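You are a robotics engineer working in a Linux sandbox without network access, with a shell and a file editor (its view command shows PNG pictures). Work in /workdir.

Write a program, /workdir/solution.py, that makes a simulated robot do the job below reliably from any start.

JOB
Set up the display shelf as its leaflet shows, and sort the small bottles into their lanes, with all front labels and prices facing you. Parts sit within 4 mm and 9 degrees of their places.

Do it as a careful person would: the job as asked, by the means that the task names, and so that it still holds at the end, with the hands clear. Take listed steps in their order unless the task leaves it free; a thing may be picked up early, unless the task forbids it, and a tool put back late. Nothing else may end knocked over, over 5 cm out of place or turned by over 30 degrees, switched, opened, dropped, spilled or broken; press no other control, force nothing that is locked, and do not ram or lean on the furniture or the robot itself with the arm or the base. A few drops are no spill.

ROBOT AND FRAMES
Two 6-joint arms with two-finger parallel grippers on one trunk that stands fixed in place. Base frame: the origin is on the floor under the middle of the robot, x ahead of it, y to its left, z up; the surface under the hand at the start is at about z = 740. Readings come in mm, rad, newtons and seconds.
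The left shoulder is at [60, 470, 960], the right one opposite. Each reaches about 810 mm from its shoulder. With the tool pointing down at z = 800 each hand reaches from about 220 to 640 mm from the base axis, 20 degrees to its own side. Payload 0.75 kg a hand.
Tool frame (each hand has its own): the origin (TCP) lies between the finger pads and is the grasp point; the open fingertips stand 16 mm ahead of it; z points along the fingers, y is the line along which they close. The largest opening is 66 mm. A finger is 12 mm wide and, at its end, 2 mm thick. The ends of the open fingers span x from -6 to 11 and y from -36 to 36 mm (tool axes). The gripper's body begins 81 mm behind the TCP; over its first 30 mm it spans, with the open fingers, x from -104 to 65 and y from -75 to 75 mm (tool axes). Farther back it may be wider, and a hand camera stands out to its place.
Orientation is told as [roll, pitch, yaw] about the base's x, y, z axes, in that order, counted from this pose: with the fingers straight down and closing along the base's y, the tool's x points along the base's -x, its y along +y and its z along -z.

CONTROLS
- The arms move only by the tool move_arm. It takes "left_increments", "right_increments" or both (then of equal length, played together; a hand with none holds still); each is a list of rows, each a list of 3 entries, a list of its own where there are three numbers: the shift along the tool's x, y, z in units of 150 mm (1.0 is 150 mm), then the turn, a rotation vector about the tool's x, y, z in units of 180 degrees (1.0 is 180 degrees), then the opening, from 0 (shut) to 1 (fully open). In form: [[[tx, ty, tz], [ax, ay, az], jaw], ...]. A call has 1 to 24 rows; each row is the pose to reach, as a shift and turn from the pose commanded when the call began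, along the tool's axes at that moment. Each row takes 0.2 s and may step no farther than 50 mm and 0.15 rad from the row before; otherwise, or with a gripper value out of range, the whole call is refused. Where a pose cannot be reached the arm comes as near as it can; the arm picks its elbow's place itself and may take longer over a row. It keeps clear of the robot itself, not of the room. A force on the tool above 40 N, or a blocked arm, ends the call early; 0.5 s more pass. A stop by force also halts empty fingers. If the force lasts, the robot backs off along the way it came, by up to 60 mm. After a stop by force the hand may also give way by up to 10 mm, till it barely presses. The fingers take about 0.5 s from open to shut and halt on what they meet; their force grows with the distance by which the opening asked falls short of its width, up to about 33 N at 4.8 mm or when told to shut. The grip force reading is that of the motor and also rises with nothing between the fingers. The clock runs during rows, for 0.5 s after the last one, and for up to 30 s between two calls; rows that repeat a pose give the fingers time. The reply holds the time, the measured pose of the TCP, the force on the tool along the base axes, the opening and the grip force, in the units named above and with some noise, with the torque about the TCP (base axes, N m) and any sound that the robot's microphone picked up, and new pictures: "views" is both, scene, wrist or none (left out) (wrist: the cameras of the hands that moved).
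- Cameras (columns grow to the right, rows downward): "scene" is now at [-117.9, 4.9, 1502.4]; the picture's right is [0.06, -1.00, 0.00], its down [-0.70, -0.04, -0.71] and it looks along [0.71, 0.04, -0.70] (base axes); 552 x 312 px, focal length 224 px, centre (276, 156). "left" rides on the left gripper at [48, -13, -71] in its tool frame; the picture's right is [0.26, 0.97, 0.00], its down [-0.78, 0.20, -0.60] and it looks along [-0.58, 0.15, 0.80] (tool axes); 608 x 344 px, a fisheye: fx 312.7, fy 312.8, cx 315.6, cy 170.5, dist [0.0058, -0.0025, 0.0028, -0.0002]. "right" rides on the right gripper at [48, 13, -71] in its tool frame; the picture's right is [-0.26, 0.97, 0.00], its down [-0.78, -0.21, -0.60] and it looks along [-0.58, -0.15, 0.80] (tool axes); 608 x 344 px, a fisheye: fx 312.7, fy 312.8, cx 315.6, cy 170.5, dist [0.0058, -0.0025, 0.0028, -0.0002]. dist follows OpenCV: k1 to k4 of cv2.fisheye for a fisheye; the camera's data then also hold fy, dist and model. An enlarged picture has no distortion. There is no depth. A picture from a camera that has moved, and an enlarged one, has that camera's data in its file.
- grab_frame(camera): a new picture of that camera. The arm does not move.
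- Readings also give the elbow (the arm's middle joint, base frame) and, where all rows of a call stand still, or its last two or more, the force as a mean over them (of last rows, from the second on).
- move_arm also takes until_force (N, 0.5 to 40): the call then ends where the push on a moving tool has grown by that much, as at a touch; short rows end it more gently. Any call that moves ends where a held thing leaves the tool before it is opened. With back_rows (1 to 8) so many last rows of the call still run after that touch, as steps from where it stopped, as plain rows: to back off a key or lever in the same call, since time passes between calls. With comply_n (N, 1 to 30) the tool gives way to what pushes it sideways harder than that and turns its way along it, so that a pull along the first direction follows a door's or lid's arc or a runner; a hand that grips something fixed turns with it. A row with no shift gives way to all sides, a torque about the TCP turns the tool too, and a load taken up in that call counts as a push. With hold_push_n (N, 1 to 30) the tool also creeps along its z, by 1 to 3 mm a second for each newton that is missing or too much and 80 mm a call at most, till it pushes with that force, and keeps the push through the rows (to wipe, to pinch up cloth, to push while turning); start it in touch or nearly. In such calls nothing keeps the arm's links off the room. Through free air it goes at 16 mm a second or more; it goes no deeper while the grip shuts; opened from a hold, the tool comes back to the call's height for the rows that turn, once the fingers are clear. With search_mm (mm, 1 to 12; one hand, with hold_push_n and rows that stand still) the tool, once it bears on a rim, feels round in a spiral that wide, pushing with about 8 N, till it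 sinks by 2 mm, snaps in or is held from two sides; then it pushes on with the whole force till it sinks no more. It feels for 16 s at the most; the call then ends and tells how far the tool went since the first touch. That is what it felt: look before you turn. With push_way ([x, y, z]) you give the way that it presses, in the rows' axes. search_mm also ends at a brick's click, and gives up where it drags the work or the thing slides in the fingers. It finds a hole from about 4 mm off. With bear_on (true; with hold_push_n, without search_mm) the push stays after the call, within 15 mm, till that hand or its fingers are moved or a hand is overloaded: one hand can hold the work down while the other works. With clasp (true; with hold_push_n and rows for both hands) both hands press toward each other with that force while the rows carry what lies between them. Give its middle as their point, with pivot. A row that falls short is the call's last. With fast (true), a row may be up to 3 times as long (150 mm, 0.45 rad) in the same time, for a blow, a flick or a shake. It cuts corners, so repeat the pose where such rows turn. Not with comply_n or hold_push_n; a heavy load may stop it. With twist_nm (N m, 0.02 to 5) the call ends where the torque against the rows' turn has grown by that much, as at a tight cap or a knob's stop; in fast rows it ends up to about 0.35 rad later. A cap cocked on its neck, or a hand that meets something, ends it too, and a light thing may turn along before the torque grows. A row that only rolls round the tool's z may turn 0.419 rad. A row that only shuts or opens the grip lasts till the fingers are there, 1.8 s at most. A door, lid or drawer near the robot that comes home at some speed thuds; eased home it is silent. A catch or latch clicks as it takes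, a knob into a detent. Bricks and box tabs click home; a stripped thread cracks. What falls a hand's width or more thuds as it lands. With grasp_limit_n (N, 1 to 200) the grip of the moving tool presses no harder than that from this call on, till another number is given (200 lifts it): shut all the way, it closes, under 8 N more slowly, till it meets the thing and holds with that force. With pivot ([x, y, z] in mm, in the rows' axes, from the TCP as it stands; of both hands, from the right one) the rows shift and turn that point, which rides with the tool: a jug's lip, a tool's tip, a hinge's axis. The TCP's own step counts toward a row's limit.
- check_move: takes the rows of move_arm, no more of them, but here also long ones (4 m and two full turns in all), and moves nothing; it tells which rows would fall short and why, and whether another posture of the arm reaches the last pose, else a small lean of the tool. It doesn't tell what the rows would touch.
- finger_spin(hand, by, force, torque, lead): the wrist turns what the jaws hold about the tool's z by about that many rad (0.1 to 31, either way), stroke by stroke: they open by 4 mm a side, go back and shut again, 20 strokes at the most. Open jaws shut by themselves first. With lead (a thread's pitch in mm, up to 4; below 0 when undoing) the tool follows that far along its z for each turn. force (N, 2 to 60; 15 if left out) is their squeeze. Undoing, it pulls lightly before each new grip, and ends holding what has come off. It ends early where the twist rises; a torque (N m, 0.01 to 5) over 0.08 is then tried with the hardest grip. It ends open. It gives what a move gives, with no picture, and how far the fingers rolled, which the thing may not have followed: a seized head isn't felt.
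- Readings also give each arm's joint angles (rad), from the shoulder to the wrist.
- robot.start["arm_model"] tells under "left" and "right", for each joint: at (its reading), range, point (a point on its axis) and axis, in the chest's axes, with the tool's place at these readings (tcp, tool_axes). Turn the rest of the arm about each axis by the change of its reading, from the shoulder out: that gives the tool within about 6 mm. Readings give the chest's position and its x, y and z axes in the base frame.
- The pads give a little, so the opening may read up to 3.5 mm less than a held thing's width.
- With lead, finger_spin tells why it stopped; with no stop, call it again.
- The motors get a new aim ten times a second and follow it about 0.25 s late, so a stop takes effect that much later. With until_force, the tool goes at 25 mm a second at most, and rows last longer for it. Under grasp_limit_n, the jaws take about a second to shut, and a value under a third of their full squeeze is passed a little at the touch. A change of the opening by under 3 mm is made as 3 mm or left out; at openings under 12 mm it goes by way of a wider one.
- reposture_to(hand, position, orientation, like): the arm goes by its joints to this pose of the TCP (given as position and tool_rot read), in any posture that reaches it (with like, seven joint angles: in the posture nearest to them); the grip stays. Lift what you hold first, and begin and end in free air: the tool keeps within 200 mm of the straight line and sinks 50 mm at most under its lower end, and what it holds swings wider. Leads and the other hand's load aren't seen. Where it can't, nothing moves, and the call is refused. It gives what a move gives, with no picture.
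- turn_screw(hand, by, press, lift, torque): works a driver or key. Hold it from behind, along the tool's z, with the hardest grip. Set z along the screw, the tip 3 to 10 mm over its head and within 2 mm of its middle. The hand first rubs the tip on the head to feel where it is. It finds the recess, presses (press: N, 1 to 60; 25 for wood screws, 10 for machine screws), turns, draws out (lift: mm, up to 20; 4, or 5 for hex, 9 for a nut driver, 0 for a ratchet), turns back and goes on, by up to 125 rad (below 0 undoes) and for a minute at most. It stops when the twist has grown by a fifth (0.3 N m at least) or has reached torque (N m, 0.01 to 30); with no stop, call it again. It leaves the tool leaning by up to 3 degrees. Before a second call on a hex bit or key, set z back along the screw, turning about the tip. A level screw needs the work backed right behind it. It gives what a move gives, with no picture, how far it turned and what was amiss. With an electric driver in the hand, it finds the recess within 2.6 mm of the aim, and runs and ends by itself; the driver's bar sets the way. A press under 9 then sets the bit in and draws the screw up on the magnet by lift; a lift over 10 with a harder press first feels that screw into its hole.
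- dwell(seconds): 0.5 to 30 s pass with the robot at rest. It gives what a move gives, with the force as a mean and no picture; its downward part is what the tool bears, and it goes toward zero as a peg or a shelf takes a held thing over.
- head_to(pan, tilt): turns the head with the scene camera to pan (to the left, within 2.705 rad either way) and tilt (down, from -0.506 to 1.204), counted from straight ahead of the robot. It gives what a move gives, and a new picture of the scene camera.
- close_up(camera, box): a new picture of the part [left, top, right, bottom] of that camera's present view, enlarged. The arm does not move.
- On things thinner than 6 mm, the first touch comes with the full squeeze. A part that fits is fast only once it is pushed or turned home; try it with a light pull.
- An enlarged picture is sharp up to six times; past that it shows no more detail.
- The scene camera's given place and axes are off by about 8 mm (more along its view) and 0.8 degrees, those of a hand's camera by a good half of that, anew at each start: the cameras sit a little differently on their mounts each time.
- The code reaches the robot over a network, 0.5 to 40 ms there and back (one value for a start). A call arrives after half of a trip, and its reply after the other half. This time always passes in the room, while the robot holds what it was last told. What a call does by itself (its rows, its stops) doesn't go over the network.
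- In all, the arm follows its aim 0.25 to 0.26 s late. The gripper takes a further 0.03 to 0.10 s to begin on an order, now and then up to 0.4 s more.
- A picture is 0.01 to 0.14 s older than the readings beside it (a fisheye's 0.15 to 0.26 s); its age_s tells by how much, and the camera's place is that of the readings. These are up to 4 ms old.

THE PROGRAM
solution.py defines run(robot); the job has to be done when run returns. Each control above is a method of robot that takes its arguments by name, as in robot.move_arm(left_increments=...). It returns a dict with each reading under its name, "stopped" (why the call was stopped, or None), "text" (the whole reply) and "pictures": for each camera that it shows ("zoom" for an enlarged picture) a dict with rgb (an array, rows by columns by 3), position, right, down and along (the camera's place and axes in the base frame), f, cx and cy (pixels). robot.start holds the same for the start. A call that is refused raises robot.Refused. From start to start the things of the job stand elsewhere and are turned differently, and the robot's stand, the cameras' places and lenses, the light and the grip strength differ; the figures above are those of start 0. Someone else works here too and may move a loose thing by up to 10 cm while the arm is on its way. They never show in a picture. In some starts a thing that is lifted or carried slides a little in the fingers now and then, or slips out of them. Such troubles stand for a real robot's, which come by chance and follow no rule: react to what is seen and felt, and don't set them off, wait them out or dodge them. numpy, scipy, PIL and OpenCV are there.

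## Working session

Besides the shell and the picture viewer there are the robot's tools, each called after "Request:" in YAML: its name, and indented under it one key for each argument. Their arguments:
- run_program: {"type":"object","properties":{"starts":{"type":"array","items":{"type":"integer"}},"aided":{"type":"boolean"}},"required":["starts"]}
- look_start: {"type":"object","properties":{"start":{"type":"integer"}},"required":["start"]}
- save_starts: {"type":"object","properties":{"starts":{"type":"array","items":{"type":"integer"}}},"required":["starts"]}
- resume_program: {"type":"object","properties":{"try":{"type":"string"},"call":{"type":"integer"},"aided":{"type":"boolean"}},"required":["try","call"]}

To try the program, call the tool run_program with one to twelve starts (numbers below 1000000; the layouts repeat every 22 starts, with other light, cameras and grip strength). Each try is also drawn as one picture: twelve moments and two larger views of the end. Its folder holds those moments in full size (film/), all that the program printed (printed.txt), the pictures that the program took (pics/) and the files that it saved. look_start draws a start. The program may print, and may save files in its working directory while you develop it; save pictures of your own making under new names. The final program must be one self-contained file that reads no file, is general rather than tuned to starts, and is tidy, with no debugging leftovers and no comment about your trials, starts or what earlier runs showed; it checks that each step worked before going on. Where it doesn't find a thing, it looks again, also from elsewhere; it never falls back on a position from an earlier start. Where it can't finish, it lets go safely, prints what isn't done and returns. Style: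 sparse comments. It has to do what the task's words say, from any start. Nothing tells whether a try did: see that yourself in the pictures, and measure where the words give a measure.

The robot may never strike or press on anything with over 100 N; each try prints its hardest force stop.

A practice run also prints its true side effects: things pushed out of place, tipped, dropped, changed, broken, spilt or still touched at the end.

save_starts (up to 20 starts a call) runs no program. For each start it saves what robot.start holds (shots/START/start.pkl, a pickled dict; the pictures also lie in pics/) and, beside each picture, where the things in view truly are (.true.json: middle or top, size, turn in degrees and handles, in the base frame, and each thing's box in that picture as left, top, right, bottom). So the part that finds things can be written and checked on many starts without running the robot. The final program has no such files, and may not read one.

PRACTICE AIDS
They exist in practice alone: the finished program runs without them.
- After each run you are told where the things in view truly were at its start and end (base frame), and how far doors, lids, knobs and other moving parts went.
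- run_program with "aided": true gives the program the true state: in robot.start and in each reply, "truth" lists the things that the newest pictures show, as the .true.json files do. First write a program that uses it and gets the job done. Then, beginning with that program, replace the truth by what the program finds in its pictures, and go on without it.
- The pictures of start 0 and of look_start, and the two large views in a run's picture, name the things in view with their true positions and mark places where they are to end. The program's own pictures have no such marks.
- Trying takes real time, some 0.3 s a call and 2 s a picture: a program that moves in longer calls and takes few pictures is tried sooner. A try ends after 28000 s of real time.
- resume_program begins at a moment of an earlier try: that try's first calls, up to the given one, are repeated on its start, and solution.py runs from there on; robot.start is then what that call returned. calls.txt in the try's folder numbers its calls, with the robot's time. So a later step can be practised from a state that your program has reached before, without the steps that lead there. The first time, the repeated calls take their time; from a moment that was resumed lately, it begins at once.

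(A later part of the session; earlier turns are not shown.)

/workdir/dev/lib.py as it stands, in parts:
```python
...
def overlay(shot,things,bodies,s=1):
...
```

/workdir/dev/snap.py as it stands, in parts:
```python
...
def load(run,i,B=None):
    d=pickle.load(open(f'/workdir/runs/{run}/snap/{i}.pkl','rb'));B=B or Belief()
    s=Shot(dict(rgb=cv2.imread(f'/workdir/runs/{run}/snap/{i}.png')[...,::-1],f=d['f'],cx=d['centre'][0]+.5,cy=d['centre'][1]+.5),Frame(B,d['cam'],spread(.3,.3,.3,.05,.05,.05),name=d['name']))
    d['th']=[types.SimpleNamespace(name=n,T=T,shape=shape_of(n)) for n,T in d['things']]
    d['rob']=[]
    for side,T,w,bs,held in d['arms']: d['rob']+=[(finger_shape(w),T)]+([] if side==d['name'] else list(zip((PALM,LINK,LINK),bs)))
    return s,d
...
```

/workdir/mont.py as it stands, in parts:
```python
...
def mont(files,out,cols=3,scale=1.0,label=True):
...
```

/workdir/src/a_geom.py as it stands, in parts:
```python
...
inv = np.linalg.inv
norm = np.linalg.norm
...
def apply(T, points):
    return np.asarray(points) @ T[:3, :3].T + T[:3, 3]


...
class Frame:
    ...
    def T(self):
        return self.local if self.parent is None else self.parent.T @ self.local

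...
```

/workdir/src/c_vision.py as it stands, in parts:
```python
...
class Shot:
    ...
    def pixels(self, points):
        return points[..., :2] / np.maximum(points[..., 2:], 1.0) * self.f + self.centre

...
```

```bash
cd /workdir; cat src/e_plan.py src/f_site.py
```

```text
# ---------------------------------------------------------------- planning

@dataclass(eq=False)
class Seat:
    """Where a part can stand: in a holder, or on the table. Its approach is a list of offsets, far to near."""
    holder: Frame
    local: np.ndarray
    approach: list
    play: np.ndarray

    @property
    def T(self):
        return self.at((0, 0, 0))

    def at(self, offset):
        return (np.eye(4) if self.holder is None else self.holder.T) @ pose(*offset) @ self.local

    def turned(self, angle):
        return Seat(self.holder, self.local @ about("z", angle), self.approach, self.play)


def clearance(poses, points, obstacles, far=25.0):
    """For each pose, the least gap from the points that it carries to the table and the obstacles."""
    cloud = points @ poses[:, :3, :3].transpose(0, 2, 1) + poses[:, None, :3, 3]
    low, high = cloud.min(1), cloud.max(1)
    gaps = np.minimum(low[:, 2] - TABLE_Z, far)
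    for shape, T in obstacles:
        box = apply(T, shape.corners)
        near, beyond = box.min(0) - far, box.max(0) + far
        for k in np.flatnonzero(((high > near) & (low < beyond)).all(1) & (gaps > 0)):
            close = cloud[k][((cloud[k] > near) & (cloud[k] < beyond)).all(1)]
            if len(close):
                gaps[k] = min(gaps[k], shape.distance(apply(inv(T), close)).min())
    return gaps


def arm_gaps(arm, poses, points, obstacles, far=25.0):
    """The same for a hand with its forearm; minus infinity where the arm cannot take the pose."""
    q, room = arm.solve(poses)
    fore = poses @ pose(z=-TOOL)
    fore[:, :3, :3] = Rotation.from_euler("ZY", np.c_[arm.chain.sense * q[:, 0], q[:, 1] + q[:, 2]]).as_matrix()
    gaps = np.minimum(clearance(poses, np.vstack([PALM.wire, points]), obstacles, far),
                      clearance(fore @ pose(z=-FOREARM), LINK.wire, obstacles, far))
    return np.where(room > 0, gaps, -np.inf)


def raised(T, heights):
    return np.array([pose(z=height) @ T for height in heights])


def find_path(arm, start, goal, points, obstacles, margin, level=False):
    """Straight moves from above the start to above the goal, by a roadmap whose edges are checked lazily."""
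    rng, heights = np.random.default_rng(2), np.array([0, 28, 48, 75, 110, 160, 205])
    ends = arm.solve(np.array([start, goal]))[0]
    vias = []
    for share in rng.uniform(-0.1, 1.1, 70).clip(0, 1):
        via = arm.chain.forward(ends[0] + share * (ends[1] - ends[0]))[2]
        if level:
            via = about("z", yaw_of(via @ inv(goal))) @ goal
        via[:3, 3] = start[:3, 3] + share * (goal - start)[:3, 3] + rng.uniform((-220, -90, 10), (30, 90, 220))
        vias.append(via)
    nodes = np.vstack([raised(start, heights), raised(goal, heights), vias])
    rise, drop = np.full((2, len(nodes)), np.inf)
    rise[:len(heights)] = drop[len(heights):2 * len(heights)] = heights + 1 + 60 * (heights > 0)
    usable = arm_gaps(arm, nodes, points, obstacles, margin) >= margin
    nodes, q = nodes[usable], arm.solve(nodes)[0][usable]
    distance, angle = apart(nodes[:, None], nodes)
    length = distance + 130 * angle
    costs = np.pad(np.where(np.abs(q[:, None] - q).max(2) < 3.6, length + 120, np.inf), (0, 2), constant_values=np.inf)
    costs[-2, :-2], costs[:-2, -1] = rise[usable], drop[usable]
    cleared = set()
    for _ in range(150):
        before = dijkstra(costs, indices=len(nodes), return_predecessors=True)[1]
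        if before[-1] < 0:
            break
        chain = [before[-1]]
        while before[chain[0]] != len(nodes):
            chain.insert(0, before[chain[0]])
        for edge in set(zip(chain, chain[1:])) - cleared:
            poses = between(*nodes[list(edge)], np.linspace(0, 1, int(length[edge] / 12) + 3))
            joints, room = arm.solve(poses)
            if room.min() <= 0 or np.abs(np.diff(joints, axis=0)).max() > 0.3 or any(
                    arm_gaps(arm, poses[k::3], points, obstacles, margin).min() < margin for k in range(3)):
                costs[edge] = costs[edge[::-1]] = np.inf
                break
            cleared.add(edge)
        else:
            return list(nodes[chain])
    return None


def approach_opening(kind):
    return kind.thickness + (14 if kind.cap is None else 24)


def reach_costs(arm, kind, T, heights):
    """What each grasp costs at a pose, by the room that it leaves the joints there and on the way up."""
    room = np.array([arm.solve(lifted @ kind.grasps)[1] for lifted in raised(T, heights)])
    least = room[:2].min(0)
    return np.where(least > 0.015, 0.1 / np.maximum(least, 0.015), np.inf) + kind.costs / 2 + 0.3 * (room < 0).sum(0)


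def grasp_cost(arm, kind, T, grasp, obstacles):
    """The extra cost of a tight spot; infinite if the hand would touch anything but the part's grip."""
    own = clearance((pose(z=2 * TABLE_Z) @ grasp)[None], np.vstack([PALM.wire, finger_shape(kind.thickness + 8).wire]),
                    [(kind.shape, pose(z=2 * TABLE_Z))], 3)[0]
    gap = arm_gaps(arm, raised(T @ grasp, (0, 20)), finger_shape(approach_opening(kind)).wire, obstacles, 16).min()
    return 10 / gap - 10 / 16 if own > 1.5 and gap > 3.5 else np.inf


@dataclass
class Hop:
    """One hand's carry of a part to a seat."""
    arm: Arm
    grasp: np.ndarray
    seat: Seat
    final: bool
    cost: float


def plan_hop(arms, part, goals, relays, obstacles):
    """The first hop of the cheapest way to one of the goals, with up to two changes of grip on relay seats."""
    kind, seats = part.kind, [None] + goals + relays
    places = [part.T] + [seat.T for seat in seats[1:]]
    lifts = [(0, 30) if kind.cap is None else (0, 48, 110, 160, 205)] + [(0, seat.approach[0][2]) for seat in seats[1:]]
    costs = np.array([[reach_costs(arm, kind, T, heights) for arm in arms] for T, heights in zip(places, lifts)])
    costs = costs.reshape(len(places), -1)
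    detours = np.array([apart(T, places[0])[0] + apart(T, places[1])[0] for T in places]) / 500
    checked, tried = np.isinf(costs), 0
    while tried < 25:
        holding, stages = [costs[0]], []
        for _ in range(3):
            stages.append((holding[-1] + costs).min(1) + detours + 4)
            holding.append((stages[-1][:, None] + costs)[1 + len(goals):].min(0, initial=np.inf))
        totals = np.array(stages)[:, 1:1 + len(goals)]
        if np.isinf(totals.min()):
            break
        last, place = np.add(np.unravel_index(totals.argmin(), totals.shape), (0, 1))
        used = []
        for stage in range(last, -1, -1):
            choice = (holding[stage] + costs[place]).argmin()
            used.append((place, choice))
            place = stage and (stages[stage - 1] + costs[:, choice])[1 + len(goals):].argmin() + 1 + len(goals)
            used.append((place, choice))
        place, choice = next((pair for pair in used if not checked[pair]), used[-2])
        arm, grasp = arms[choice // len(kind.grasps)], kind.grasps[choice % len(kind.grasps)]
        if not checked[place, choice]:
            costs[place, choice] += grasp_cost(arm, kind, places[place], grasp, obstacles)
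            checked[place, choice] = True
        elif carry_path(arm, kind, part.T @ grasp, grasp, seats[place], obstacles, 12):
            return Hop(arm, grasp, seats[place], last == 0, totals.min())
        else:
            alike = np.tile(apart(kind.grasps, grasp)[1] < 20 * DEG, len(arms))
            costs[0, alike] += 0.4
            costs[0, choice], tried = np.inf, tried + 1
    return None


def carry_path(arm, kind, start, grasp, seat, obstacles, margin):
    points = np.vstack([finger_shape(kind.thickness).wire, apply(inv(grasp), kind.shape.wire)])
    return find_path(arm, start, seat.at(seat.approach[0]) @ grasp, points, obstacles, margin, level=True)


# ---------------------------------------------------------------- what stands where

UPRIGHT = spread(1, 1, 0.02, 0.005, 0.005, 1)
SLOT_PLAY, BOTTLE_PLAY = spread(0.7, 0.7, 0.2, 0.1, 3, 0.6), spread(300, 300, 0.3, 0.1, 0.1, 300)


class Part(Frame):
    """A loose thing of the job. Its seat is where it stands, if it stands in a known place."""

    def __init__(self, belief, kind, local, sigma, parent=None, seat=None):
        super().__init__(belief, local, sigma, parent, kind.shape, kind.name)
        self.kind, self.seat = kind, seat


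class Site:
    """The estimate of the work place, and the looks that keep it up to date."""

    def __init__(self, robot):
        self.robot, self.belief = robot, Belief()
        self.arms = [Arm(robot, side, self.belief) for side in ("left", "right")]
        self.lenses = dict(robot.start["pictures"], **robot.head_to(pan=0.08, tilt=0.82)["pictures"])
        self.camera = Frame(self.belief, camera_pose(self.lenses["scene"]), spread(6, 6, 10, 0.6, 0.6, 0.6), name="scene")
        self.fixtures, self.parts = {}, []

    def obstacles(self, but=None):
        return [(thing.shape, thing.T) for thing in [*self.fixtures.values(), *self.parts]
                if thing is not but] + [(PLATFORM, np.eye(4))]

    def bodies(self, camera):
        found = self.obstacles()
        for arm in self.arms:
            found += [(arm.hand.shape, arm.hand.T)] + ([] if camera is arm.camera else arm.bodies())
        return found

    def close_up(self, camera, box):
        picture = self.robot.close_up(camera=camera.name, box=[int(round(side)) for side in box])["pictures"]["zoom"]
        return Shot(picture, camera)

    def scene_box(self, points):
        whole = Shot(self.lenses["scene"], self.camera)
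        pixels = whole.pixels(apply(inv(self.camera.T), points))
        size = whole.size * np.clip((np.ptp(pixels, axis=0) / whole.size).max(), 1 / 6, 1)
        return np.clip((pixels.min(0) + pixels.max(0) - size) / 2, 0, whole.size - size), size

    def scene_shot(self, *things, border=12):
        points = np.vstack([apply(thing.T, thing.shape.wire[::3]) for thing in things])
        corner, size = self.scene_box(np.vstack([points + border, points - border]))
        self.camera.loosen(spread(0.08, 0.08, 0.15, 0.006, 0.006, 0.006))
        return self.close_up(self.camera, np.r_[corner, corner + size])

    def hand_shot(self, arm):
        """A wide view past the fingers; the pause lets the camera's delay pass."""
        time.sleep(0.25)
        lens = self.lenses[arm.side]
        box = np.array([-0.74, -0.32, 0.74, -0.14]) * lens["f"] + 2 * [lens["cx"], lens["cy"]]
        return self.close_up(arm.camera, box)

    def overview(self):
        """One picture of the whole table, joined from four enlarged ones."""
        corner, size = self.scene_box(np.array(list(itertools.product((300, 760), (-480, 660), (720, 930)))))
        tiles = [self.close_up(self.camera, np.r_[corner + size * 0.49 * at, corner + size * (0.51 + 0.49 * at)])
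                 for at in np.array([(0, 0), (1, 0), (0, 1), (1, 1)])]
        first = tiles[0]
        joined = np.zeros((*(first.size[::-1] * 1.94).astype(int), 3), np.float32)
        for tile in tiles:
            scale = first.f / tile.f
            cv2.warpAffine(tile.rgb, np.c_[np.eye(2) * scale, first.centre - tile.centre * scale], joined.shape[1::-1],
                           joined, borderMode=cv2.BORDER_TRANSPARENT)
        return Shot(dict(rgb=joined, f=first.f, cx=first.centre[0] + 0.5, cy=first.centre[1] + 0.5), self.camera)

    def fit(self, shot, things, least=0.45, keep=True):
        return fit(shot, things, lambda: self.bodies(shot.camera), least, keep)

    def landmarks(self):
        return [fixture for name, fixture in self.fixtures.items() if name == "shelf" or name in STANDS]

    def hand_look(self, arm):
        """A hand's picture, after it has corrected that hand's pose by the landmarks in it."""
        shot = self.hand_shot(arm)
        self.fit(shot, self.landmarks(), 0.55)
        return shot

    def spot(self, shot, part, wider):
        """Fits a part to a picture, if need be farther from its estimate. None means that it is hidden."""
        share = self.fit(shot, [part])
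        if share is not None and share < 0.45:
            cov = self.belief.cov.copy()
            part.loosen(wider, pose(z=part.shape.high[2] - 10))
            share = self.fit(shot, [part]) or 0.0
            if share < 0.45:
                self.belief.cov = cov
        return None if share is None else share >= 0.45
```

```bash
cd /workdir; cat src/g_job.py dev/debug.py dev/exp1.py
```

```text
# ---------------------------------------------------------------- the job

def foot_error(part, seat):
    """How far the ends of a part's foot are from their places, in the seat's axes."""
    half = part.shape.high[1] if part.kind.cap is None else 0
    ends = np.array([(0, half, 0), (0, -half, 0)])
    return apply(inv(seat.T) @ part.T, ends) - ends


def pinched(kind, local):
    """A part's pose in the hand, once the fingers have centred it and squared it to their pads."""
    if kind.cap is None:
        pivot, turn = np.array([FINGER_X, 0, 7]), np.cross(local[:3, 0], (0, np.sign(local[1, 0]), 0))
        pivot -= local[:3, 0] * apply(inv(local), pivot)[0]
    else:
        pivot, turn = apply(local, kind.cap), np.cross(local[:3, 2], local[:3, 2] * (1, 0, 1))
    return pose(*pivot * (1, 0, 1), turn=turn) @ pose(*-pivot) @ local


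class Job:
    def __init__(self, robot):
        self.site = Site(robot)
        self.arms, self.resting = self.site.arms, set()

    def clear_view(self):
        for arm in self.arms:
            x, y, _ = arm.hand.T[:3, 3]
            arm.go(pose(x - 30, y, 1080) @ DOWN, free=False)
            arm.go(arm.rest, free=False)
            arm.anchor()
            self.resting.add(arm)

    def travel(self, arm, goal, margins=(18, 10, 5)):
        """Moves an empty hand to a pose, with the other arm out of the way."""
        if goal is not arm.rest:
            self.rest(*(other for other in self.arms if other is not arm))
            self.resting.discard(arm)
        for margin in margins:
            path = find_path(arm, arm.hand.T, goal, arm.hand.shape.wire, self.site.obstacles(), margin)
            if path:
                return self.follow(arm, path + [goal], 1.0 if margin > 15 else 0.5)
        raise Trouble(f"the {arm.side} hand has no free way")

    def follow(self, arm, path, pace):
        for last, waypoint in zip([arm.hand.T] + path, path):
            if not np.allclose(last, waypoint, atol=1e-3):
                arm.go(waypoint, pace)

    def rest(self, *arms):
        for arm in arms:
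            if arm not in self.resting:
                self.travel(arm, arm.rest)
                arm.anchor()
                self.resting.add(arm)

    def calibrate(self, arm):
        """Looks at the fingers and the shelf from several postures, which shows the arm's and its camera's errors."""
        site, side = self.site, np.sign(arm.shoulder[1, 3])
        views = [(-70, 110, 190, 0, -5), (-10, 170, 160, -70, 0), (-60, 40, 150, 25, 0), (-70, 120, 110, -40, 25),
                 (-40, 130, 130, -20, -15), (-90, 150, 170, -30, 10), (-50, 90, 210, 10, 0)]
        seen = 0
        for x, y, z, spin, tilt in views:
            goal = site.fixtures["shelf"].T @ pose(x, side * y, z) @ about("z", side * spin * DEG) @ about("y", -tilt * DEG) @ DOWN
            for _ in range(6):
                if arm.solve(goal[None])[1][0] < 0.12:
                    away = unit(goal[:3, 3] - arm.shoulder[:3, 3])
                    goal[:3, :3] = pose(turn=np.cross(away, (0, 0, 0.12)))[:3, :3] @ goal[:3, :3]
                    goal[:2, 3] -= 12 * away[:2]
            self.travel(arm, goal, (45, 35) if not seen else (25, 18))
            shot = site.hand_shot(arm)
            fingers = fit(shot, [arm.hand], lambda: [(arm.hand.shape, arm.hand.T)], 0.7) or 0
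            seen += (site.fit(shot, site.landmarks(), 0.6) or 0) >= 0.6 and fingers >= 0.7
            if seen == 4:
                return
        if seen < 2:
            raise Trouble(f"the {arm.side} hand's camera does not find the shelf")

    def settle(self, arm, goal, points, tolerance, tries=5):
        """Corrects the hand till these points of it are where the goal has them; height counts less."""
        for _ in range(tries):
            if norm((apply(goal, points) - apply(arm.hand.T, points)) * (1, 1, 0.45), axis=-1).max() < tolerance:
                break
            arm.go(goal, 0.35)

    def pick(self, arm, part, grasp):
        site, kind = self.site, part.kind
        lift = pose(z=34 if kind.cap is None else part.shape.high[2] - kind.cap[2] + 26)
        expected = part.T
        arm.opening = approach_opening(kind)
        self.travel(arm, lift @ part.T @ grasp)
        if not site.spot(site.hand_look(arm), part, spread(4, 4, 0.5, 0.3, 0.3, 5)):
            raise Trouble(f"the {part.name} is not where it was")
        self.settle(arm, lift @ part.T @ grasp, (0, 0, 10), 3.0)
        self.settle(arm, part.T @ grasp, (0, 0, 10), 1.5)
        arm.grip(0)
        if not max(kind.thickness - 5, 0.3) < arm.width < kind.thickness + 5:
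            arm.grip(approach_opening(kind))
            raise Trouble(f"the fingers missed the {part.name}")
        arm.held, part.seat = part, None
        part.reset(pinched(kind, inv(arm.hand.T) @ part.T), np.zeros(6), arm.hand)
        spin = 1.5 if kind.cap is not None else 0.4
        part.loosen(spread(1, 0.6, 1, 0.7, 1.5, spin), inv(part.local))
        arm.go(pose(z=30) @ arm.hand.T, 0.25, free=False)

    def look_at_held(self, arm):
        site, part = self.site, arm.held
        part.loosen(spread(1, 0.2, 1, 0.3, 1, 0.3), inv(part.local))
        wider = spread(4, 4, 5, 5, 5, 5)
        seen = [site.spot(site.hand_look(arm), part, wider), site.spot(site.scene_shot(part), part, wider)]
        if not any(seen):
            raise Trouble(f"the {part.name} is not seen in the fingers")

    def put(self, arm, seat):
        site, part = self.site, arm.held
        for margin in (18, 12, 7):
            path = carry_path(arm, part.kind, arm.hand.T, inv(part.local), seat, site.obstacles(part), margin)
            if path:
                break
        else:
            raise Trouble(f"there is no free way for the {part.name}")
        self.follow(arm, path, 0.7)
        self.look_at_held(arm)
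        half = part.shape.high[1] if part.kind.cap is None else 0
        for attempt in range(5):
            foot = apply(part.local, [(0, half, 0), (0, -half, 0)])
            for offset in seat.approach[:-1] if not attempt else []:
                self.settle(arm, seat.at(offset) @ inv(part.local), foot, 2.5)
            self.settle(arm, seat.at(seat.approach[-1]) @ inv(part.local), foot, 2.5)
            self.look_at_held(arm)
            self.settle(arm, seat.at(seat.approach[-1]) @ inv(part.local), foot, 1.0, 7)
            for depth in (4, 8, 12):
                arm.go(seat.at((0, 0, -depth)) @ inv(part.local), 0.15, free=False)
                if foot_error(part, seat)[:, 2].max() < 2:
                    return self.release(arm, seat)
        raise Trouble(f"the {part.name} does not go into its place")

    def release(self, arm, seat):
        site, part = self.site, arm.held
        arm.held, part.seat = None, seat
        arm.go(arm.hand.T, free=False)
        part.reset((np.eye(4) if seat.holder is None else inv(seat.holder.T)) @ part.T, spread(2, 2, 2, 3, 3, 3), seat.holder)
        part.pin(seat.holder, seat.local, seat.play)
        arm.grip(approach_opening(part.kind))
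        arm.go(pose(z=34 if part.kind.cap is None else part.shape.high[2] - part.kind.cap[2] + 26) @ arm.hand.T, 0.35)
        wider = spread(3, 3, 1, 2, 2, 5)
        if not any([site.spot(site.hand_look(arm), part, wider), site.spot(site.scene_shot(part), part, wider)]):
            raise Trouble(f"the {part.name} did not stay where it was put")


# ================================================================ dev only
import pickle, traceback, os, sys
np.set_printoptions(suppress=True, precision=1, linewidth=200)
_LOG = open('log.txt', 'w', buffering=1); _S = dict(n=0, t=0., truth=[], shots=0, site=None, t0=time.time())
os.makedirs('snap', exist_ok=True)
def dbg(*a): print('[%d %.0f]' % (_S['n'], _S['t']), *a, file=_LOG)
def six(T): return np.r_[T[:3, 3], turn_of(T) / DEG]
class Spy:
    def __init__(s, r): s.r, s.start, s.Refused = r, r.start, r.Refused
    def __getattr__(s, name):
        def call(**k):
            _S['n'] += 1
            r = getattr(s.r, name)(**k); _S['t'] = r.get('time', _S['t']); _S['last'] = r
            if r.get('truth'): _S['truth'] = r['truth']
            if r.get('stopped') or any(w in r['text'] for w in ('reach', 'sound', 'thud', 'heard')): dbg('TEXT', r['stopped'], [l for l in r['text'].split('\n') if not l.startswith(('left_', 'right_', 'chest', 'head', 'time'))])
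            return r
        return call
def true_err(part):
    c = apply(part.T, (0, 0, part.shape.high[2] / 2)); w = part.name.split()
    ts = [t for t in _S['truth'] if w[0] in t['name'] and ('ticket' in t['name']) == ('ticket' in part.name)]
    if not ts: return ''
    t = min(ts, key=lambda t: norm(c - t['centre']))
    if norm(c - t['centre']) > 25: return ''
    return 'est-true %s yaw %.0f tilt %.0f/%s' % (c - t['centre'], (yaw_of(part.T) / DEG - t['yaw'] - 90 + 180) % 360 - 180, lean_of(part.T) / DEG, t.get('tilt'))
def _wrap(cls, name, after=None, before=None):
    f = getattr(cls, name)
    def g(*a, **k):
        c = before(*a, **k) if before else None
        r = f(*a, **k)
        if after: after(c, r, *a, **k)
        return r
    setattr(cls, name, g)
def _snap(shot):
    s = _S['site']
    if s is None or not hasattr(shot, 'id'): return
    fr = list(s.fixtures.values()) + s.parts
    pickle.dump(dict(f=shot.f, centre=shot.centre, cam=shot.camera.T, name=shot.camera.name, things=[(t.name, t.T) for t in fr], truth=_S['truth'],
        arms=[(a.side, a.hand.T, a.width, [T for _, T in a.bodies()], fr.index(a.held) if a.held in fr else None) for a in s.arms]), open('snap/%d.pkl' % shot.id, 'wb'))
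def _shot(c, shot, site, *a, **k):
    _S['site'] = site; shot.id = _S['n'] if shot.size[0] < 700 else 10000 + _S['n']
    cv2.imwrite('snap/%d.png' % shot.id, shot.rgb[..., ::-1].astype(np.uint8)); _snap(shot)
_wrap(Site, 'close_up', _shot); _wrap(Site, 'overview', _shot)
_fit = fit
def fit(shot, things, bodies, least=0.4, keep=True):
    A = inv(shot.camera.T) @ things[0].T; C = shot.camera.T; t = time.process_time()
    r = _fit(shot, things, bodies, least, keep)
    d = six(inv(A) @ inv(shot.camera.T) @ things[0].T) if len(things) == 1 else six(inv(C) @ shot.camera.T)
    if keep:
        dbg('   fit', shot.camera.name, things[0].name if len(things) == 1 else '%d things' % len(things), r and round(r, 2), *(['FAIL'] if r is None or r < least else [d]), true_err(things[0]) if isinstance(things[0], Part) else '', '%.1fs' % (time.process_time() - t))
        _snap(shot)
    return r
def _go(c, r, arm, goal, pace=1., free=True, **k):
    dbg('      go', arm.side, goal[:3, 3].round(), 'err', arm.hand.T[:3, 3] - goal[:3, 3], turn_of(arm.hand.T @ inv(goal)) / DEG, 'w', arm.width, '' if free else 'F%s' % _S['last'].get(arm.side + '_force'))
_wrap(Arm, 'go', _go)
_wrap(Arm, 'grip', lambda c, r, arm, o, *a, **k: dbg('   grip', arm.side, o, arm.width, _S['last'].get(arm.side + '_finger_force'), 'shift', six(inv(c) @ arm.hand.T)), lambda arm, *a, **k: arm.hand.T)
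_wrap(Job, 'pick', None, lambda job, arm, part, grasp: dbg('PICK', arm.side, part.name, six(part.T), 'tool z', (part.T @ grasp)[:3, 2].round(2).tolist(), 'x', (part.T @ grasp)[:3, 0].round(2).tolist(), 'at', grasp[:3, 3].round(), 'room %.2f' % arm.solve((part.T @ grasp)[None])[1][0]))
_wrap(Job, 'put', None, lambda job, arm, seat: dbg('PUT', arm.side, arm.held.name, six(seat.T)))
_wrap(Job, 'release', lambda p, r, job, arm, seat: dbg('DONE', p.name, six(inv(seat.T) @ p.T), true_err(p), 'wall %.0f cpu %.0f' % (time.time() - _S['t0'], time.process_time())),
      lambda job, arm, seat: dbg('   release', foot_error(arm.held, seat).ravel(), six(inv(seat.T) @ arm.held.T)[3:]) or arm.held)
def truth_site(job, tr):
    site = job.site; B = site.belief
    def tp(t, z=None): return pose(*t['centre'][:2], t['foot_top_z'][0] if z is None else z, (0, 0, (t['yaw'] + 90) * DEG))
    tk = dict(tr[4], centre=np.mean([t['centre'] for t in tr[4:8]], 0))
    for n, t in zip(STANDS, (tr[1], tr[3], tk)): site.fixtures[n] = Frame(B, tp(t, 740), UPRIGHT * .5, shape=stand_shape(*STANDS[n]), name=n)
    for k, t in zip([DIVIDER] * 3 + [GUARD] + list(TICKETS.values()), tr): site.parts.append(Part(B, k, tp(t), SLOT_PLAY))
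    for t in tr[8:]: site.parts.append(Part(B, BOTTLES[t['name'].split()[1]], tp(t), UPRIGHT))
    g = tr[3]['centre']
    sh = site.fixtures['shelf'] = Frame(B, pose(g[0] - 225, g[1] - 28, 740), UPRIGHT * (20, 20, 1, 1, 1, 3), shape=SHELF, name='shelf')
    o = site.overview(); site.fit(o, site.parts[:8] + site.landmarks()[:3], .3); site.fit(o, [sh])
    for f in site.landmarks(): site.fit(site.scene_shot(f), [f])
    site.fixtures['leaflet'] = Frame(B, sh.T @ pose(305), UPRIGHT * (15, 15, 1, 1, 1, 3), shape=LEAFLET, name='leaflet')
    site.fit(o, [site.fixtures['leaflet']])
    for n, c in (('left tray', np.mean([t['centre'] for t in tr[8:14]], 0)), ('right tray', np.add(tr[15]['centre'], (39, 0, 0)))):
        site.fixtures[n] = Frame(B, pose(*c[:2], 740), UPRIGHT * (4, 4, 1, 1, 1, 5), shape=TRAY, name=n); site.fit(site.scene_shot(site.fixtures[n]), [site.fixtures[n]], .2)
    return sh
def turntable(job):
    site = job.site; L, R = job.arms; spot = np.array([285., 60, 740])
    job.travel(R, pose(285, -120, 850) @ about('z', 75 * DEG) @ about('y', -40 * DEG) @ DOWN); job.resting.add(R)
    def sync(p):
        c = apply(p.T, (0, 0, 85)); t = min([t for t in _S['truth'] if 'bottle' in t['name']], key=lambda t: norm(c - t['centre']))
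        dbg('SYNC', true_err(p), t); p.reset(pose(*t['centre'][:2], t['foot_top_z'][0], (0, 0, (t['yaw'] + 90) * DEG)), UPRIGHT)
    def spot_(shot, part, wider): dbg('   share', site.fit(shot, [part], keep=False), true_err(part)); return True
    site.spot = spot_
    for p in [site.parts[i] for i in (10, 9, 8, 11)]:
        home = p.T; ap = [(0, 0, 48), (0, 0, 8)]
        seats = [Seat(None, pose(*spot) @ about('z', a * DEG), ap, BOTTLE_PLAY) for a in (range(0, 360, 30) if p.kind.cap[1] == 0 else (-30,))]
        hop = plan_hop([L], p, seats, [], site.obstacles(p)); job.pick(L, p, hop.grasp); job.put(L, hop.seat)
        for k in range(6):
            site.scene_shot(p); sync(p); dbg('SHOTS', p.name, site.scene_shot(p).id, site.hand_look(R).id, site.hand_look(L).id)
            if k == 5: break
            c = [(abs(L.solve((p.T @ about('z', -.52) @ g)[None])[0][0, 5]), i) for i, g in enumerate(p.kind.grasps) if g[2, 2] < -.99]
            g = p.kind.grasps[min(c)[1]]; seat = Seat(None, pose(*spot) @ about('z', yaw_of(p.T) - 60 * DEG), [(0, 0, 28), (0, 0, 8)], BOTTLE_PLAY)
            job.pick(L, p, g); job.put(L, seat)
        hop = plan_hop([L], p, [Seat(None, home @ about('z', a * DEG), ap, BOTTLE_PLAY) for a in (0, 180)], [], site.obstacles(p)); job.pick(L, p, hop.grasp); job.put(L, hop.seat); sync(p)
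def run(robot):
    try:
        tr = robot.start['truth']; job = Job(Spy(robot)); site = job.site
        job.clear_view(); sh = truth_site(job, tr)
        for arm in job.arms:
            job.calibrate(arm); dbg('errors', arm.hand.errors.local[0] / DEG, six(inv(arm.shoulder) @ arm.hand.base.T), 'lag', arm.lag.T * 1000)
        if os.getcwd().endswith('25'): return turntable(job)
        div = [Seat(sh, pose(DIVIDER_X, y, DECK) @ about('z', np.pi / 2), [(-5, 0, 46), (-4, 0, 16), (-0.5, 0, 15)], SLOT_PLAY) for y in (-LANE, 0, LANE)]
        gu = [Seat(sh, pose(0, 0, DECK), [(-3, 0, 68), (0, 0, 29)], SLOT_PLAY)]
        tk = [Seat(sh, pose(TICKET_X, y, DECK), [(0, 0, 28), (0, 0, 15)], SLOT_PLAY) for y in LANES]
        for seats, parts in ((div, site.parts[:3]), (gu, site.parts[3:4]), (tk, site.parts[4:8])):
            for k, (seat, part) in enumerate(zip(seats, parts)):
                both = lambda ss: [s.turned(a) for s in ss for a in (0, np.pi)[:1 + part.kind.reversible]]
                while True:
                    t = time.process_time(); hop = plan_hop(job.arms, part, both([seat]), both(seats[k + 1:]), site.obstacles(part)); dbg('PLAN', hop and (hop.final, round(hop.cost, 1)), '%.1fs' % (time.process_time() - t))
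                    job.pick(hop.arm, part, hop.grasp); job.put(hop.arm, hop.seat)
                    if hop.final: break
        job.rest(*job.arms)
    except Exception: dbg(traceback.format_exc()); print(traceback.format_exc()[-300:])
```

```bash
cd /workdir; cat dev/snap.py dev/lib.py dev/calib.py dev/t6.py; cat mont.py crop.py; head -c 3500 all.txt; ls runs/010_start25 | head; ls runs/010_start25/snap | wc -l; ls runs/010_start3/snap | grep 100
```

```text
from lib import *
KINDS={k.name:k for k in [DIVIDER,GUARD,*TICKETS.values(),*BOTTLES.values()]}
def shape_of(n): return KINDS[n].shape if n in KINDS else stand_shape(*STANDS[n]) if n in STANDS else {'shelf':SHELF,'leaflet':LEAFLET}.get(n,TRAY)
def load(run,i,B=None):
    d=pickle.load(open(f'/workdir/runs/{run}/snap/{i}.pkl','rb'));B=B or Belief()
    s=Shot(dict(rgb=cv2.imread(f'/workdir/runs/{run}/snap/{i}.png')[...,::-1],f=d['f'],cx=d['centre'][0]+.5,cy=d['centre'][1]+.5),Frame(B,d['cam'],spread(.3,.3,.3,.05,.05,.05),name=d['name']))
    d['th']=[types.SimpleNamespace(name=n,T=T,shape=shape_of(n)) for n,T in d['things']]
    d['rob']=[]
    for side,T,w,bs,held in d['arms']: d['rob']+=[(finger_shape(w),T)]+([] if side==d['name'] else list(zip((PALM,LINK,LINK),bs)))
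    return s,d
if __name__=='__main__':
    ims=[];sc=float(sys.argv[2])
    for a in sys.argv[3:]:
        s,d=load(sys.argv[1],int(a.rstrip('r')))
        ims.append(cv2.resize(s.rgb.astype(np.uint8),None,fx=sc,fy=sc,interpolation=cv2.INTER_AREA) if a[-1]=='r' else overlay(s,d['th'],[(t.shape,t.T) for t in d['th']]+d['rob'],sc))
    mont(ims,'/workdir/m.png',min(len(ims),max(1,int(1900/(608*sc)))))
import sys, glob, pickle, types, time
sys.path.insert(0,'/workdir')
for _f in sorted(glob.glob('/workdir/src/[a-y]_*.py')): exec(compile(open(_f).read(),_f,'exec'))
from mont import mont
np.set_printoptions(suppress=True,precision=2,linewidth=170)
def reading(r,h):
    T=pose(*r[h+'_position']);T[:3,:3]=Rotation.from_euler('xyz',r[h+'_tool_rot']).as_matrix()@np.diag([-1.,1,-1]);return T
def campose(c):
    T=pose(*c['position']);T[:3,:3]=Rotation.from_matrix(np.array([c['right'],c['down'],c['along']]).T).as_matrix();return T
def six(T): return np.r_[T[:3,3],turn_of(T)/DEG]
def overlay(shot,things,bodies,s=1):
    shot.smooth=cv2.GaussianBlur(shot.rgb,(0,0),.7)
    im=cv2.resize(shot.rgb.astype(np.uint8),None,fx=s,fy=s,interpolation=cv2.INTER_CUBIC)
    o=Outline(shot,[(t.shape,t.T) for t in things],bodies,most=2000)
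    if len(o.pixels):
        off,w=o.measure(o.pixels,3)
        for p,a,b in zip((o.pixels+.5)*s-.5,off,w):
            cv2.circle(im,(int(round(p[0])),int(round(p[1]))),1,(0,255,0) if b>.3 and abs(a)<1 else (255,255,0) if b>.3 else (255,0,255),-1)
    return im
from lib import *
def calibrate(B,items,par,names,iters=6,sig=2.,reach=(5,4,3,2,2,2,2,2,2,2,2,2),sigs={}):
    """items: (shot, things, bodies). things have .build(d)"""
    P0=np.diag(B.cov).copy()+1e-10; n=len(P0); tot=np.zeros(n+len(names)); prec=np.r_[1/P0,[1/sigs.get(k,sig)**2 for k in names]]
    fr=[f for f in B.frames if hasattr(f,'build')]
    for it in range(iters+1):
        cache={}
        for f in fr:
            if f.build not in cache:
                s=f.build(types.SimpleNamespace(**par)); J=np.zeros((len(s.edges),2,3,len(names)))
                if it<iters:
                  for j,k in enumerate(names):
                    e=f.build(types.SimpleNamespace(**dict(par,**{k:par[k]+1e-3}))).edges
                    if e.shape==s.edges.shape: J[...,j]=(e[:,:2]-s.edges[:,:2])/1e-3
                cache[f.build]=s,J
            f.shape,f.J=cache[f.build]
        if it==iters: break
        A=np.diag(prec);b=-prec*tot;R=[]
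        for shot,things,bodies in items:
            rgb=shot.rgb; shot.rgb=rgb.astype(np.float32); shot.smooth=cv2.GaussianBlur(shot.rgb,(0,0),.7)
            o=Outline(shot,[(t.shape,t.T) for t in things],bodies(),most=1500)
            if len(o.points)>10:
                C=shot.camera
                rows=np.array([adjoint(inv(C.T))@(t.jacobian()-C.jacobian()) for t in things]); cols=np.flatnonzero(np.abs(rows).sum((0,1))>1e-9)
                M=np.zeros((len(o.points),3,len(names)))
                for k,t in enumerate(things):
                    m=o.target==k; S=inv(C.T)@t.T; p=apply(inv(S),o.points[m]).astype(np.float32); a=t.shape.edges[:,0].astype(np.float32);d=t.shape.edges[:,1].astype(np.float32)-a
                    s=np.clip(((p[:,None]-a)*d).sum(2)/((d*d).sum(1)+1e-9),0,1); e=norm(a+s[...,None]*d-p[:,None],axis=2).argmin(1); s=s[np.arange(len(e)),e][:,None,None]
                    M[m]=S[:3,:3]@(t.J[e,0]*(1-s)+t.J[e,1]*s)
                H=np.c_[o.across(o.motion(rows[:,:,cols])),o.across(M)]; cols=np.r_[cols,n+np.arange(len(names))]
                off,w=o.measure(o.pixels,reach[it]); R.append(np.abs(off[w>.3])); w=w/(1+(off/(reach[it]/2))**2)**2*.5
                A[np.ix_(cols,cols)]+=H.T*w@H; b[cols]+=H.T*w@off
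            shot.rgb=rgb; shot.smooth=None
        x=np.linalg.solve(A,b); tot+=x; B.shift(x[:n])
        for j,k in enumerate(names): par[k]+=x[n+j]
    sd=np.sqrt(np.diag(inv(A)))[n:]
    print('median',np.median(np.concatenate(R)).round(3))
    print(', '.join(f'{k}={par[k]:.2f}'+(f'({s:.1f})' if s>.15 else '') for k,s in zip(names,sd)))
def small(s): s.rgb=s.rgb.astype(np.uint8); s.smooth=None; return s
from lib import *
def rests(z,a): return [pose(z=z)@about('z',x*DEG) for x in a]
for S in(3,8,1):
    log=pickle.load(open(f'/workdir/runs/006_start{S}/log.pkl','rb'));st=log[0][2]
    cam=Frame(Belief(),campose(st['pictures']['scene']),np.ones(6));s=Shot(log[5][2]['pictures']['zoom'],cam)
    def full(n,k): 
        sh=stand_shape(*STANDS[n]); return Shape(*sh.lofts,*[l for x,y in STANDS[n][3] for l in moved(k.shape.lofts,x,y,STAND_FLOOR)]) if k else sh
    items=[('shelf',SHELF,rests(740,range(-24,25,6)),2),('div',full('divider stand',DIVIDER),rests(740,range(-90,90,10)),2),('guard',full('guard stand',GUARD),rests(740,range(-28,29,4)),3),('tick',full('ticket stand',None),rests(740,range(-90,90,10)),3),('leaf',LEAFLET,rests(740,(-12,0,12)),2)]+[(n,b.shape,rests(744,range(0,360,45)),5) for n,b in BOTTLES.items()]
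    for n,sh,r,m in items:
        t=time.time();f=detect(s,sh,r,m,n in BOTTLES);print(S,n,' '.join('%.2f(%d,%d,%d)'%(a,T[0,3],T[1,3],round(yaw_of(T)/DEG)) for a,T in f),'%.1fs'%(time.time()-t))
import sys
from PIL import Image, ImageDraw
def mont(files,out,cols=3,scale=1.0,label=True):
    ims=[Image.open(f).convert('RGB') if isinstance(f,str) else Image.fromarray(f) for f in files]
    ims=[i.resize((int(i.width*scale),int(i.height*scale)),Image.LANCZOS) for i in ims]
    w=max(i.width for i in ims);h=max(i.height for i in ims)
    rows=(len(ims)+cols-1)//cols
    W=Image.new('RGB',(w*cols,h*rows))
    for k,i in enumerate(ims):
        if label and isinstance(files[k],str): ImageDraw.Draw(i).text((3,3),files[k].split('/')[-1],fill=(255,0,255))
        W.paste(i,(w*(k%cols),h*(k//cols)))
    W.save(out)
if __name__=='__main__':
    mont(sys.argv[4:],sys.argv[1],int(sys.argv[2]),float(sys.argv[3]))
import sys
from PIL import Image, ImageDraw
def crop(f,box,s,step=20,gamma=1):
    im=Image.open(f).convert('RGB') if isinstance(f,str) else Image.fromarray(f)
    if gamma!=1: im=im.point(lambda v:255*(v/255)**gamma)
    im=im.crop(box).resize((int((box[2]-box[0])*s),int((box[3]-box[1])*s)),Image.BICUBIC)
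    d=ImageDraw.Draw(im)
    for x in range(-(-box[0]//step)*step,box[2],step):
        X=(x-box[0])*s; d.line([X,0,X,6],fill=(255,0,255)); d.text((X+1,6),str(x),fill=(255,0,255))
        for y in range(-(-box[1]//step)*step,box[3],step):
            Y=(y-box[1])*s; d.point([(X,Y),(X-1,Y),(X,Y-1),(X-1,Y-1)],fill=(0,255,0))
    for y in range(-(-box[1]//step)*step,box[3],step):
        Y=(y-box[1])*s; d.line([0,Y,6,Y],fill=(255,0,255)); d.text((7,Y-5),str(y),fill=(255,0,255))
    return im
if __name__=='__main__':
    a=sys.argv
    crop(a[1],[int(x) for x in a[2].split(',')],float(a[3]),int(a[5]) if len(a)>5 else 20).save(a[4])
== 0 [400.4, 311.0, 1018.6] [0.005, 0.012, 0.0] [349.9, -36.8, 957.6] [-0.016, 0.009, 0.005] [-0.3, -0.1, 959.9] [1.0, 0.0004, 0.0] [0.056, 0.777] [-117.9    4.9 1502.4] 224.2 312.7
   lane divider             [298, 275, 775] [160, 4, 55] -107.0 0 748.0
   lane divider             [330, 265, 775] [160, 4, 55] -107.0 0 748.0
   lane divider             [363, 255, 775] [160, 4, 55] -107.0 0 748.0
   front guard              [679, 77, 768] [322, 4, 40] -88.0 0 748.0
   toilet cleaner ticket    [436, -293, 771] [64, 4, 46] -96.0 0 748.0
   bathroom cleaner ticket  [399, -193, 771] [64, 4, 46] -96.0 0 748.0
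   bleach ticket            [389, -288, 771] [64, 4, 46] -96.0 0 748.0
   floor cleaner ticket     [447, -198, 771] [64, 4, 46] -96.0 0 748.0
   small bleach bottle      [573, 516, 837] [47, 47, 186] 53.0 0 744.0
   small toilet cleaner bot [577, 429, 829] [62, 40, 170] -79.0 0 744.0
   small floor cleaner bott [582, 340, 829] [65, 41, 171] 85.0 0 744.0
   small bathroom cleaner b [651, 520, 829] [60, 38, 170] -101.0 0 744.0
   small toilet cleaner bot [656, 431, 829] [62, 40, 170] 108.0 0 744.0
   small bleach bottle      [660, 344, 837] [47, 47, 186] -157.0 0 744.0
   small bathroom cleaner b [567, -182, 829] [60, 38, 170] 95.0 0 744.0
   small floor cleaner bott [565, -270, 829] [65, 41, 171] -101.0 0 744.0
== 1 [433.3, 358.6, 1052.2] [0.003, 0.013, 0.0] [345.4, -70.2, 1028.1] [-0.014, 0.01, 0.003] [-0.0, -0.1, 960.0] [1.0, 0.0004, 0.0] [-0.028, 0.967] [-129.3   -2.3 1486.5] 201.9 312.7
   lane divider             [266, 258, 775] [160, 4, 55] -91.0 0 748.0
   lane divider             [300, 258, 775] [160, 4, 55] -91.0 0 748.0
   lane divider             [334, 257, 775] [160, 4, 55] -91.0 0 748.0
   front guard              [644, 61, 768] [322, 4, 40] -94.0 0 748.0
   toilet cleaner ticket    [410, -286, 771] [64, 4, 46] -104.0 0 748.0
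   bathroom cleaner ticket  [386, -181, 771] [64, 4, 46] -104.0 0 748.0
   bleach ticket            [363, -274, 771] [64, 4, 46] -104.0 0 748.0
   floor cleaner ticket     [433, -192, 771] [64, 4, 46] -104.0 0 748.0
   small bleach bottle      [524, 525, 837] [47, 47, 186] 49.0 0 744.0
   small toilet cleaner bot [523, 438, 829] [62, 40, 170] -83.0 0 744.0
   small floor cleaner bott [523, 349, 829] [65, 41, 171] 81.0 0 744.0
   small bathroom cleaner b [602, 524, 829] [60, 38, 170] -105.0 0 744.0
   small toilet cleaner bot [602, 435, 829] [62, 40, 170] 104.0 0 744.0
   small bleach bottle      [601, 348, 837] [47, 47, 186] -161.0 0 744.0
   small bathroom cleaner b [547, -195, 829] [60, 38, 170] 97.0 0 744.0
   small floor cleaner bott [548, -283, 829] [65, 41, 171] -99.0 0 744.0
== 2 [356.9, 452.8, 1013.7] [0.002, 0.011, 0.0] [352.3, 7.1, 957.0] [-0.016, 0.009, 0.005] [0.2, 0.0, 960.0] [1.0, 0.0, 0.0] [0.353, 0.744] [-121.7   31.4 1505.4] 218.7 312.7
   lane divider             [338, 462, 775] [160, 4, 55] -89.0 0 748.0
   lane divider             [372, 462, 775] [160, 4, 55] -89.0 0 748.0
   lane divider             [406, 463, 775] [160, 4, 55] -89.0 0 748.0
   front guard              [637, 179, 768] [322, 4, 40] -89.0 0 748.0
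   toilet cleaner ticket    [383, -162, 771] [64, 4, 46] -66.0 0 748.0
   bathroom cleaner ticket  [300, -95, 771] [64, 4, 46] -66.0 0 748.0
   bleach ticket            [339, -182, 771] [64, 4, 46] -66.0 0 748.0
   floor cleaner ticket     [343, -75, 771] [64, 4, 46] -66.0 0 748.0
   small bleach bottle      [539, 603, 837] [47, 47, 186] 43.0 0 744.0
   small toilet cleaner botcalls.txt
film
film.png
log.txt
pics
printed.txt
snap
solution.py
478
10011.pkl
10011.png
```

View /workdir/runs/010_start3/snap/10011.png

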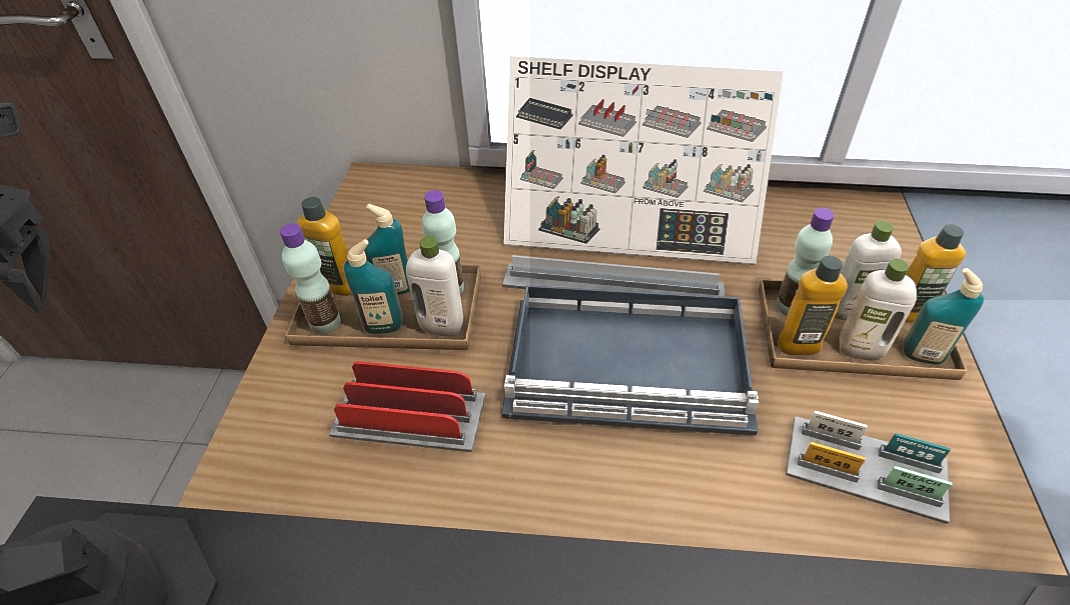

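```bash
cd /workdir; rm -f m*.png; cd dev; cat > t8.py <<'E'
from snap import *
ids=dict(floor=[59,83,112,137,164,191],toilet=[238,261,284,309,335,358],bleach=[408,436,460,486,513,546])
ims=[]
for n,l in ids.items():
    for i in l:
        s,d=load('010_start25',i+1)
        t=min(d['th'],key=lambda t:norm(t.T[:3,3]-(285,60,740)))
        im=overlay(s,[t],[(t.shape,t.T) for t in d['th']]+d['rob'],1.6)
        p=s.pixels(apply(inv(s.camera.T)@t.T,(0,0,90)))*1.6
        ims.append(cv2.getRectSubPix(im,(300,420),tuple(p)))
mont(ims,'/workdir/m.png',6)
E
python3 t8.py
```

```text
(no output)
```

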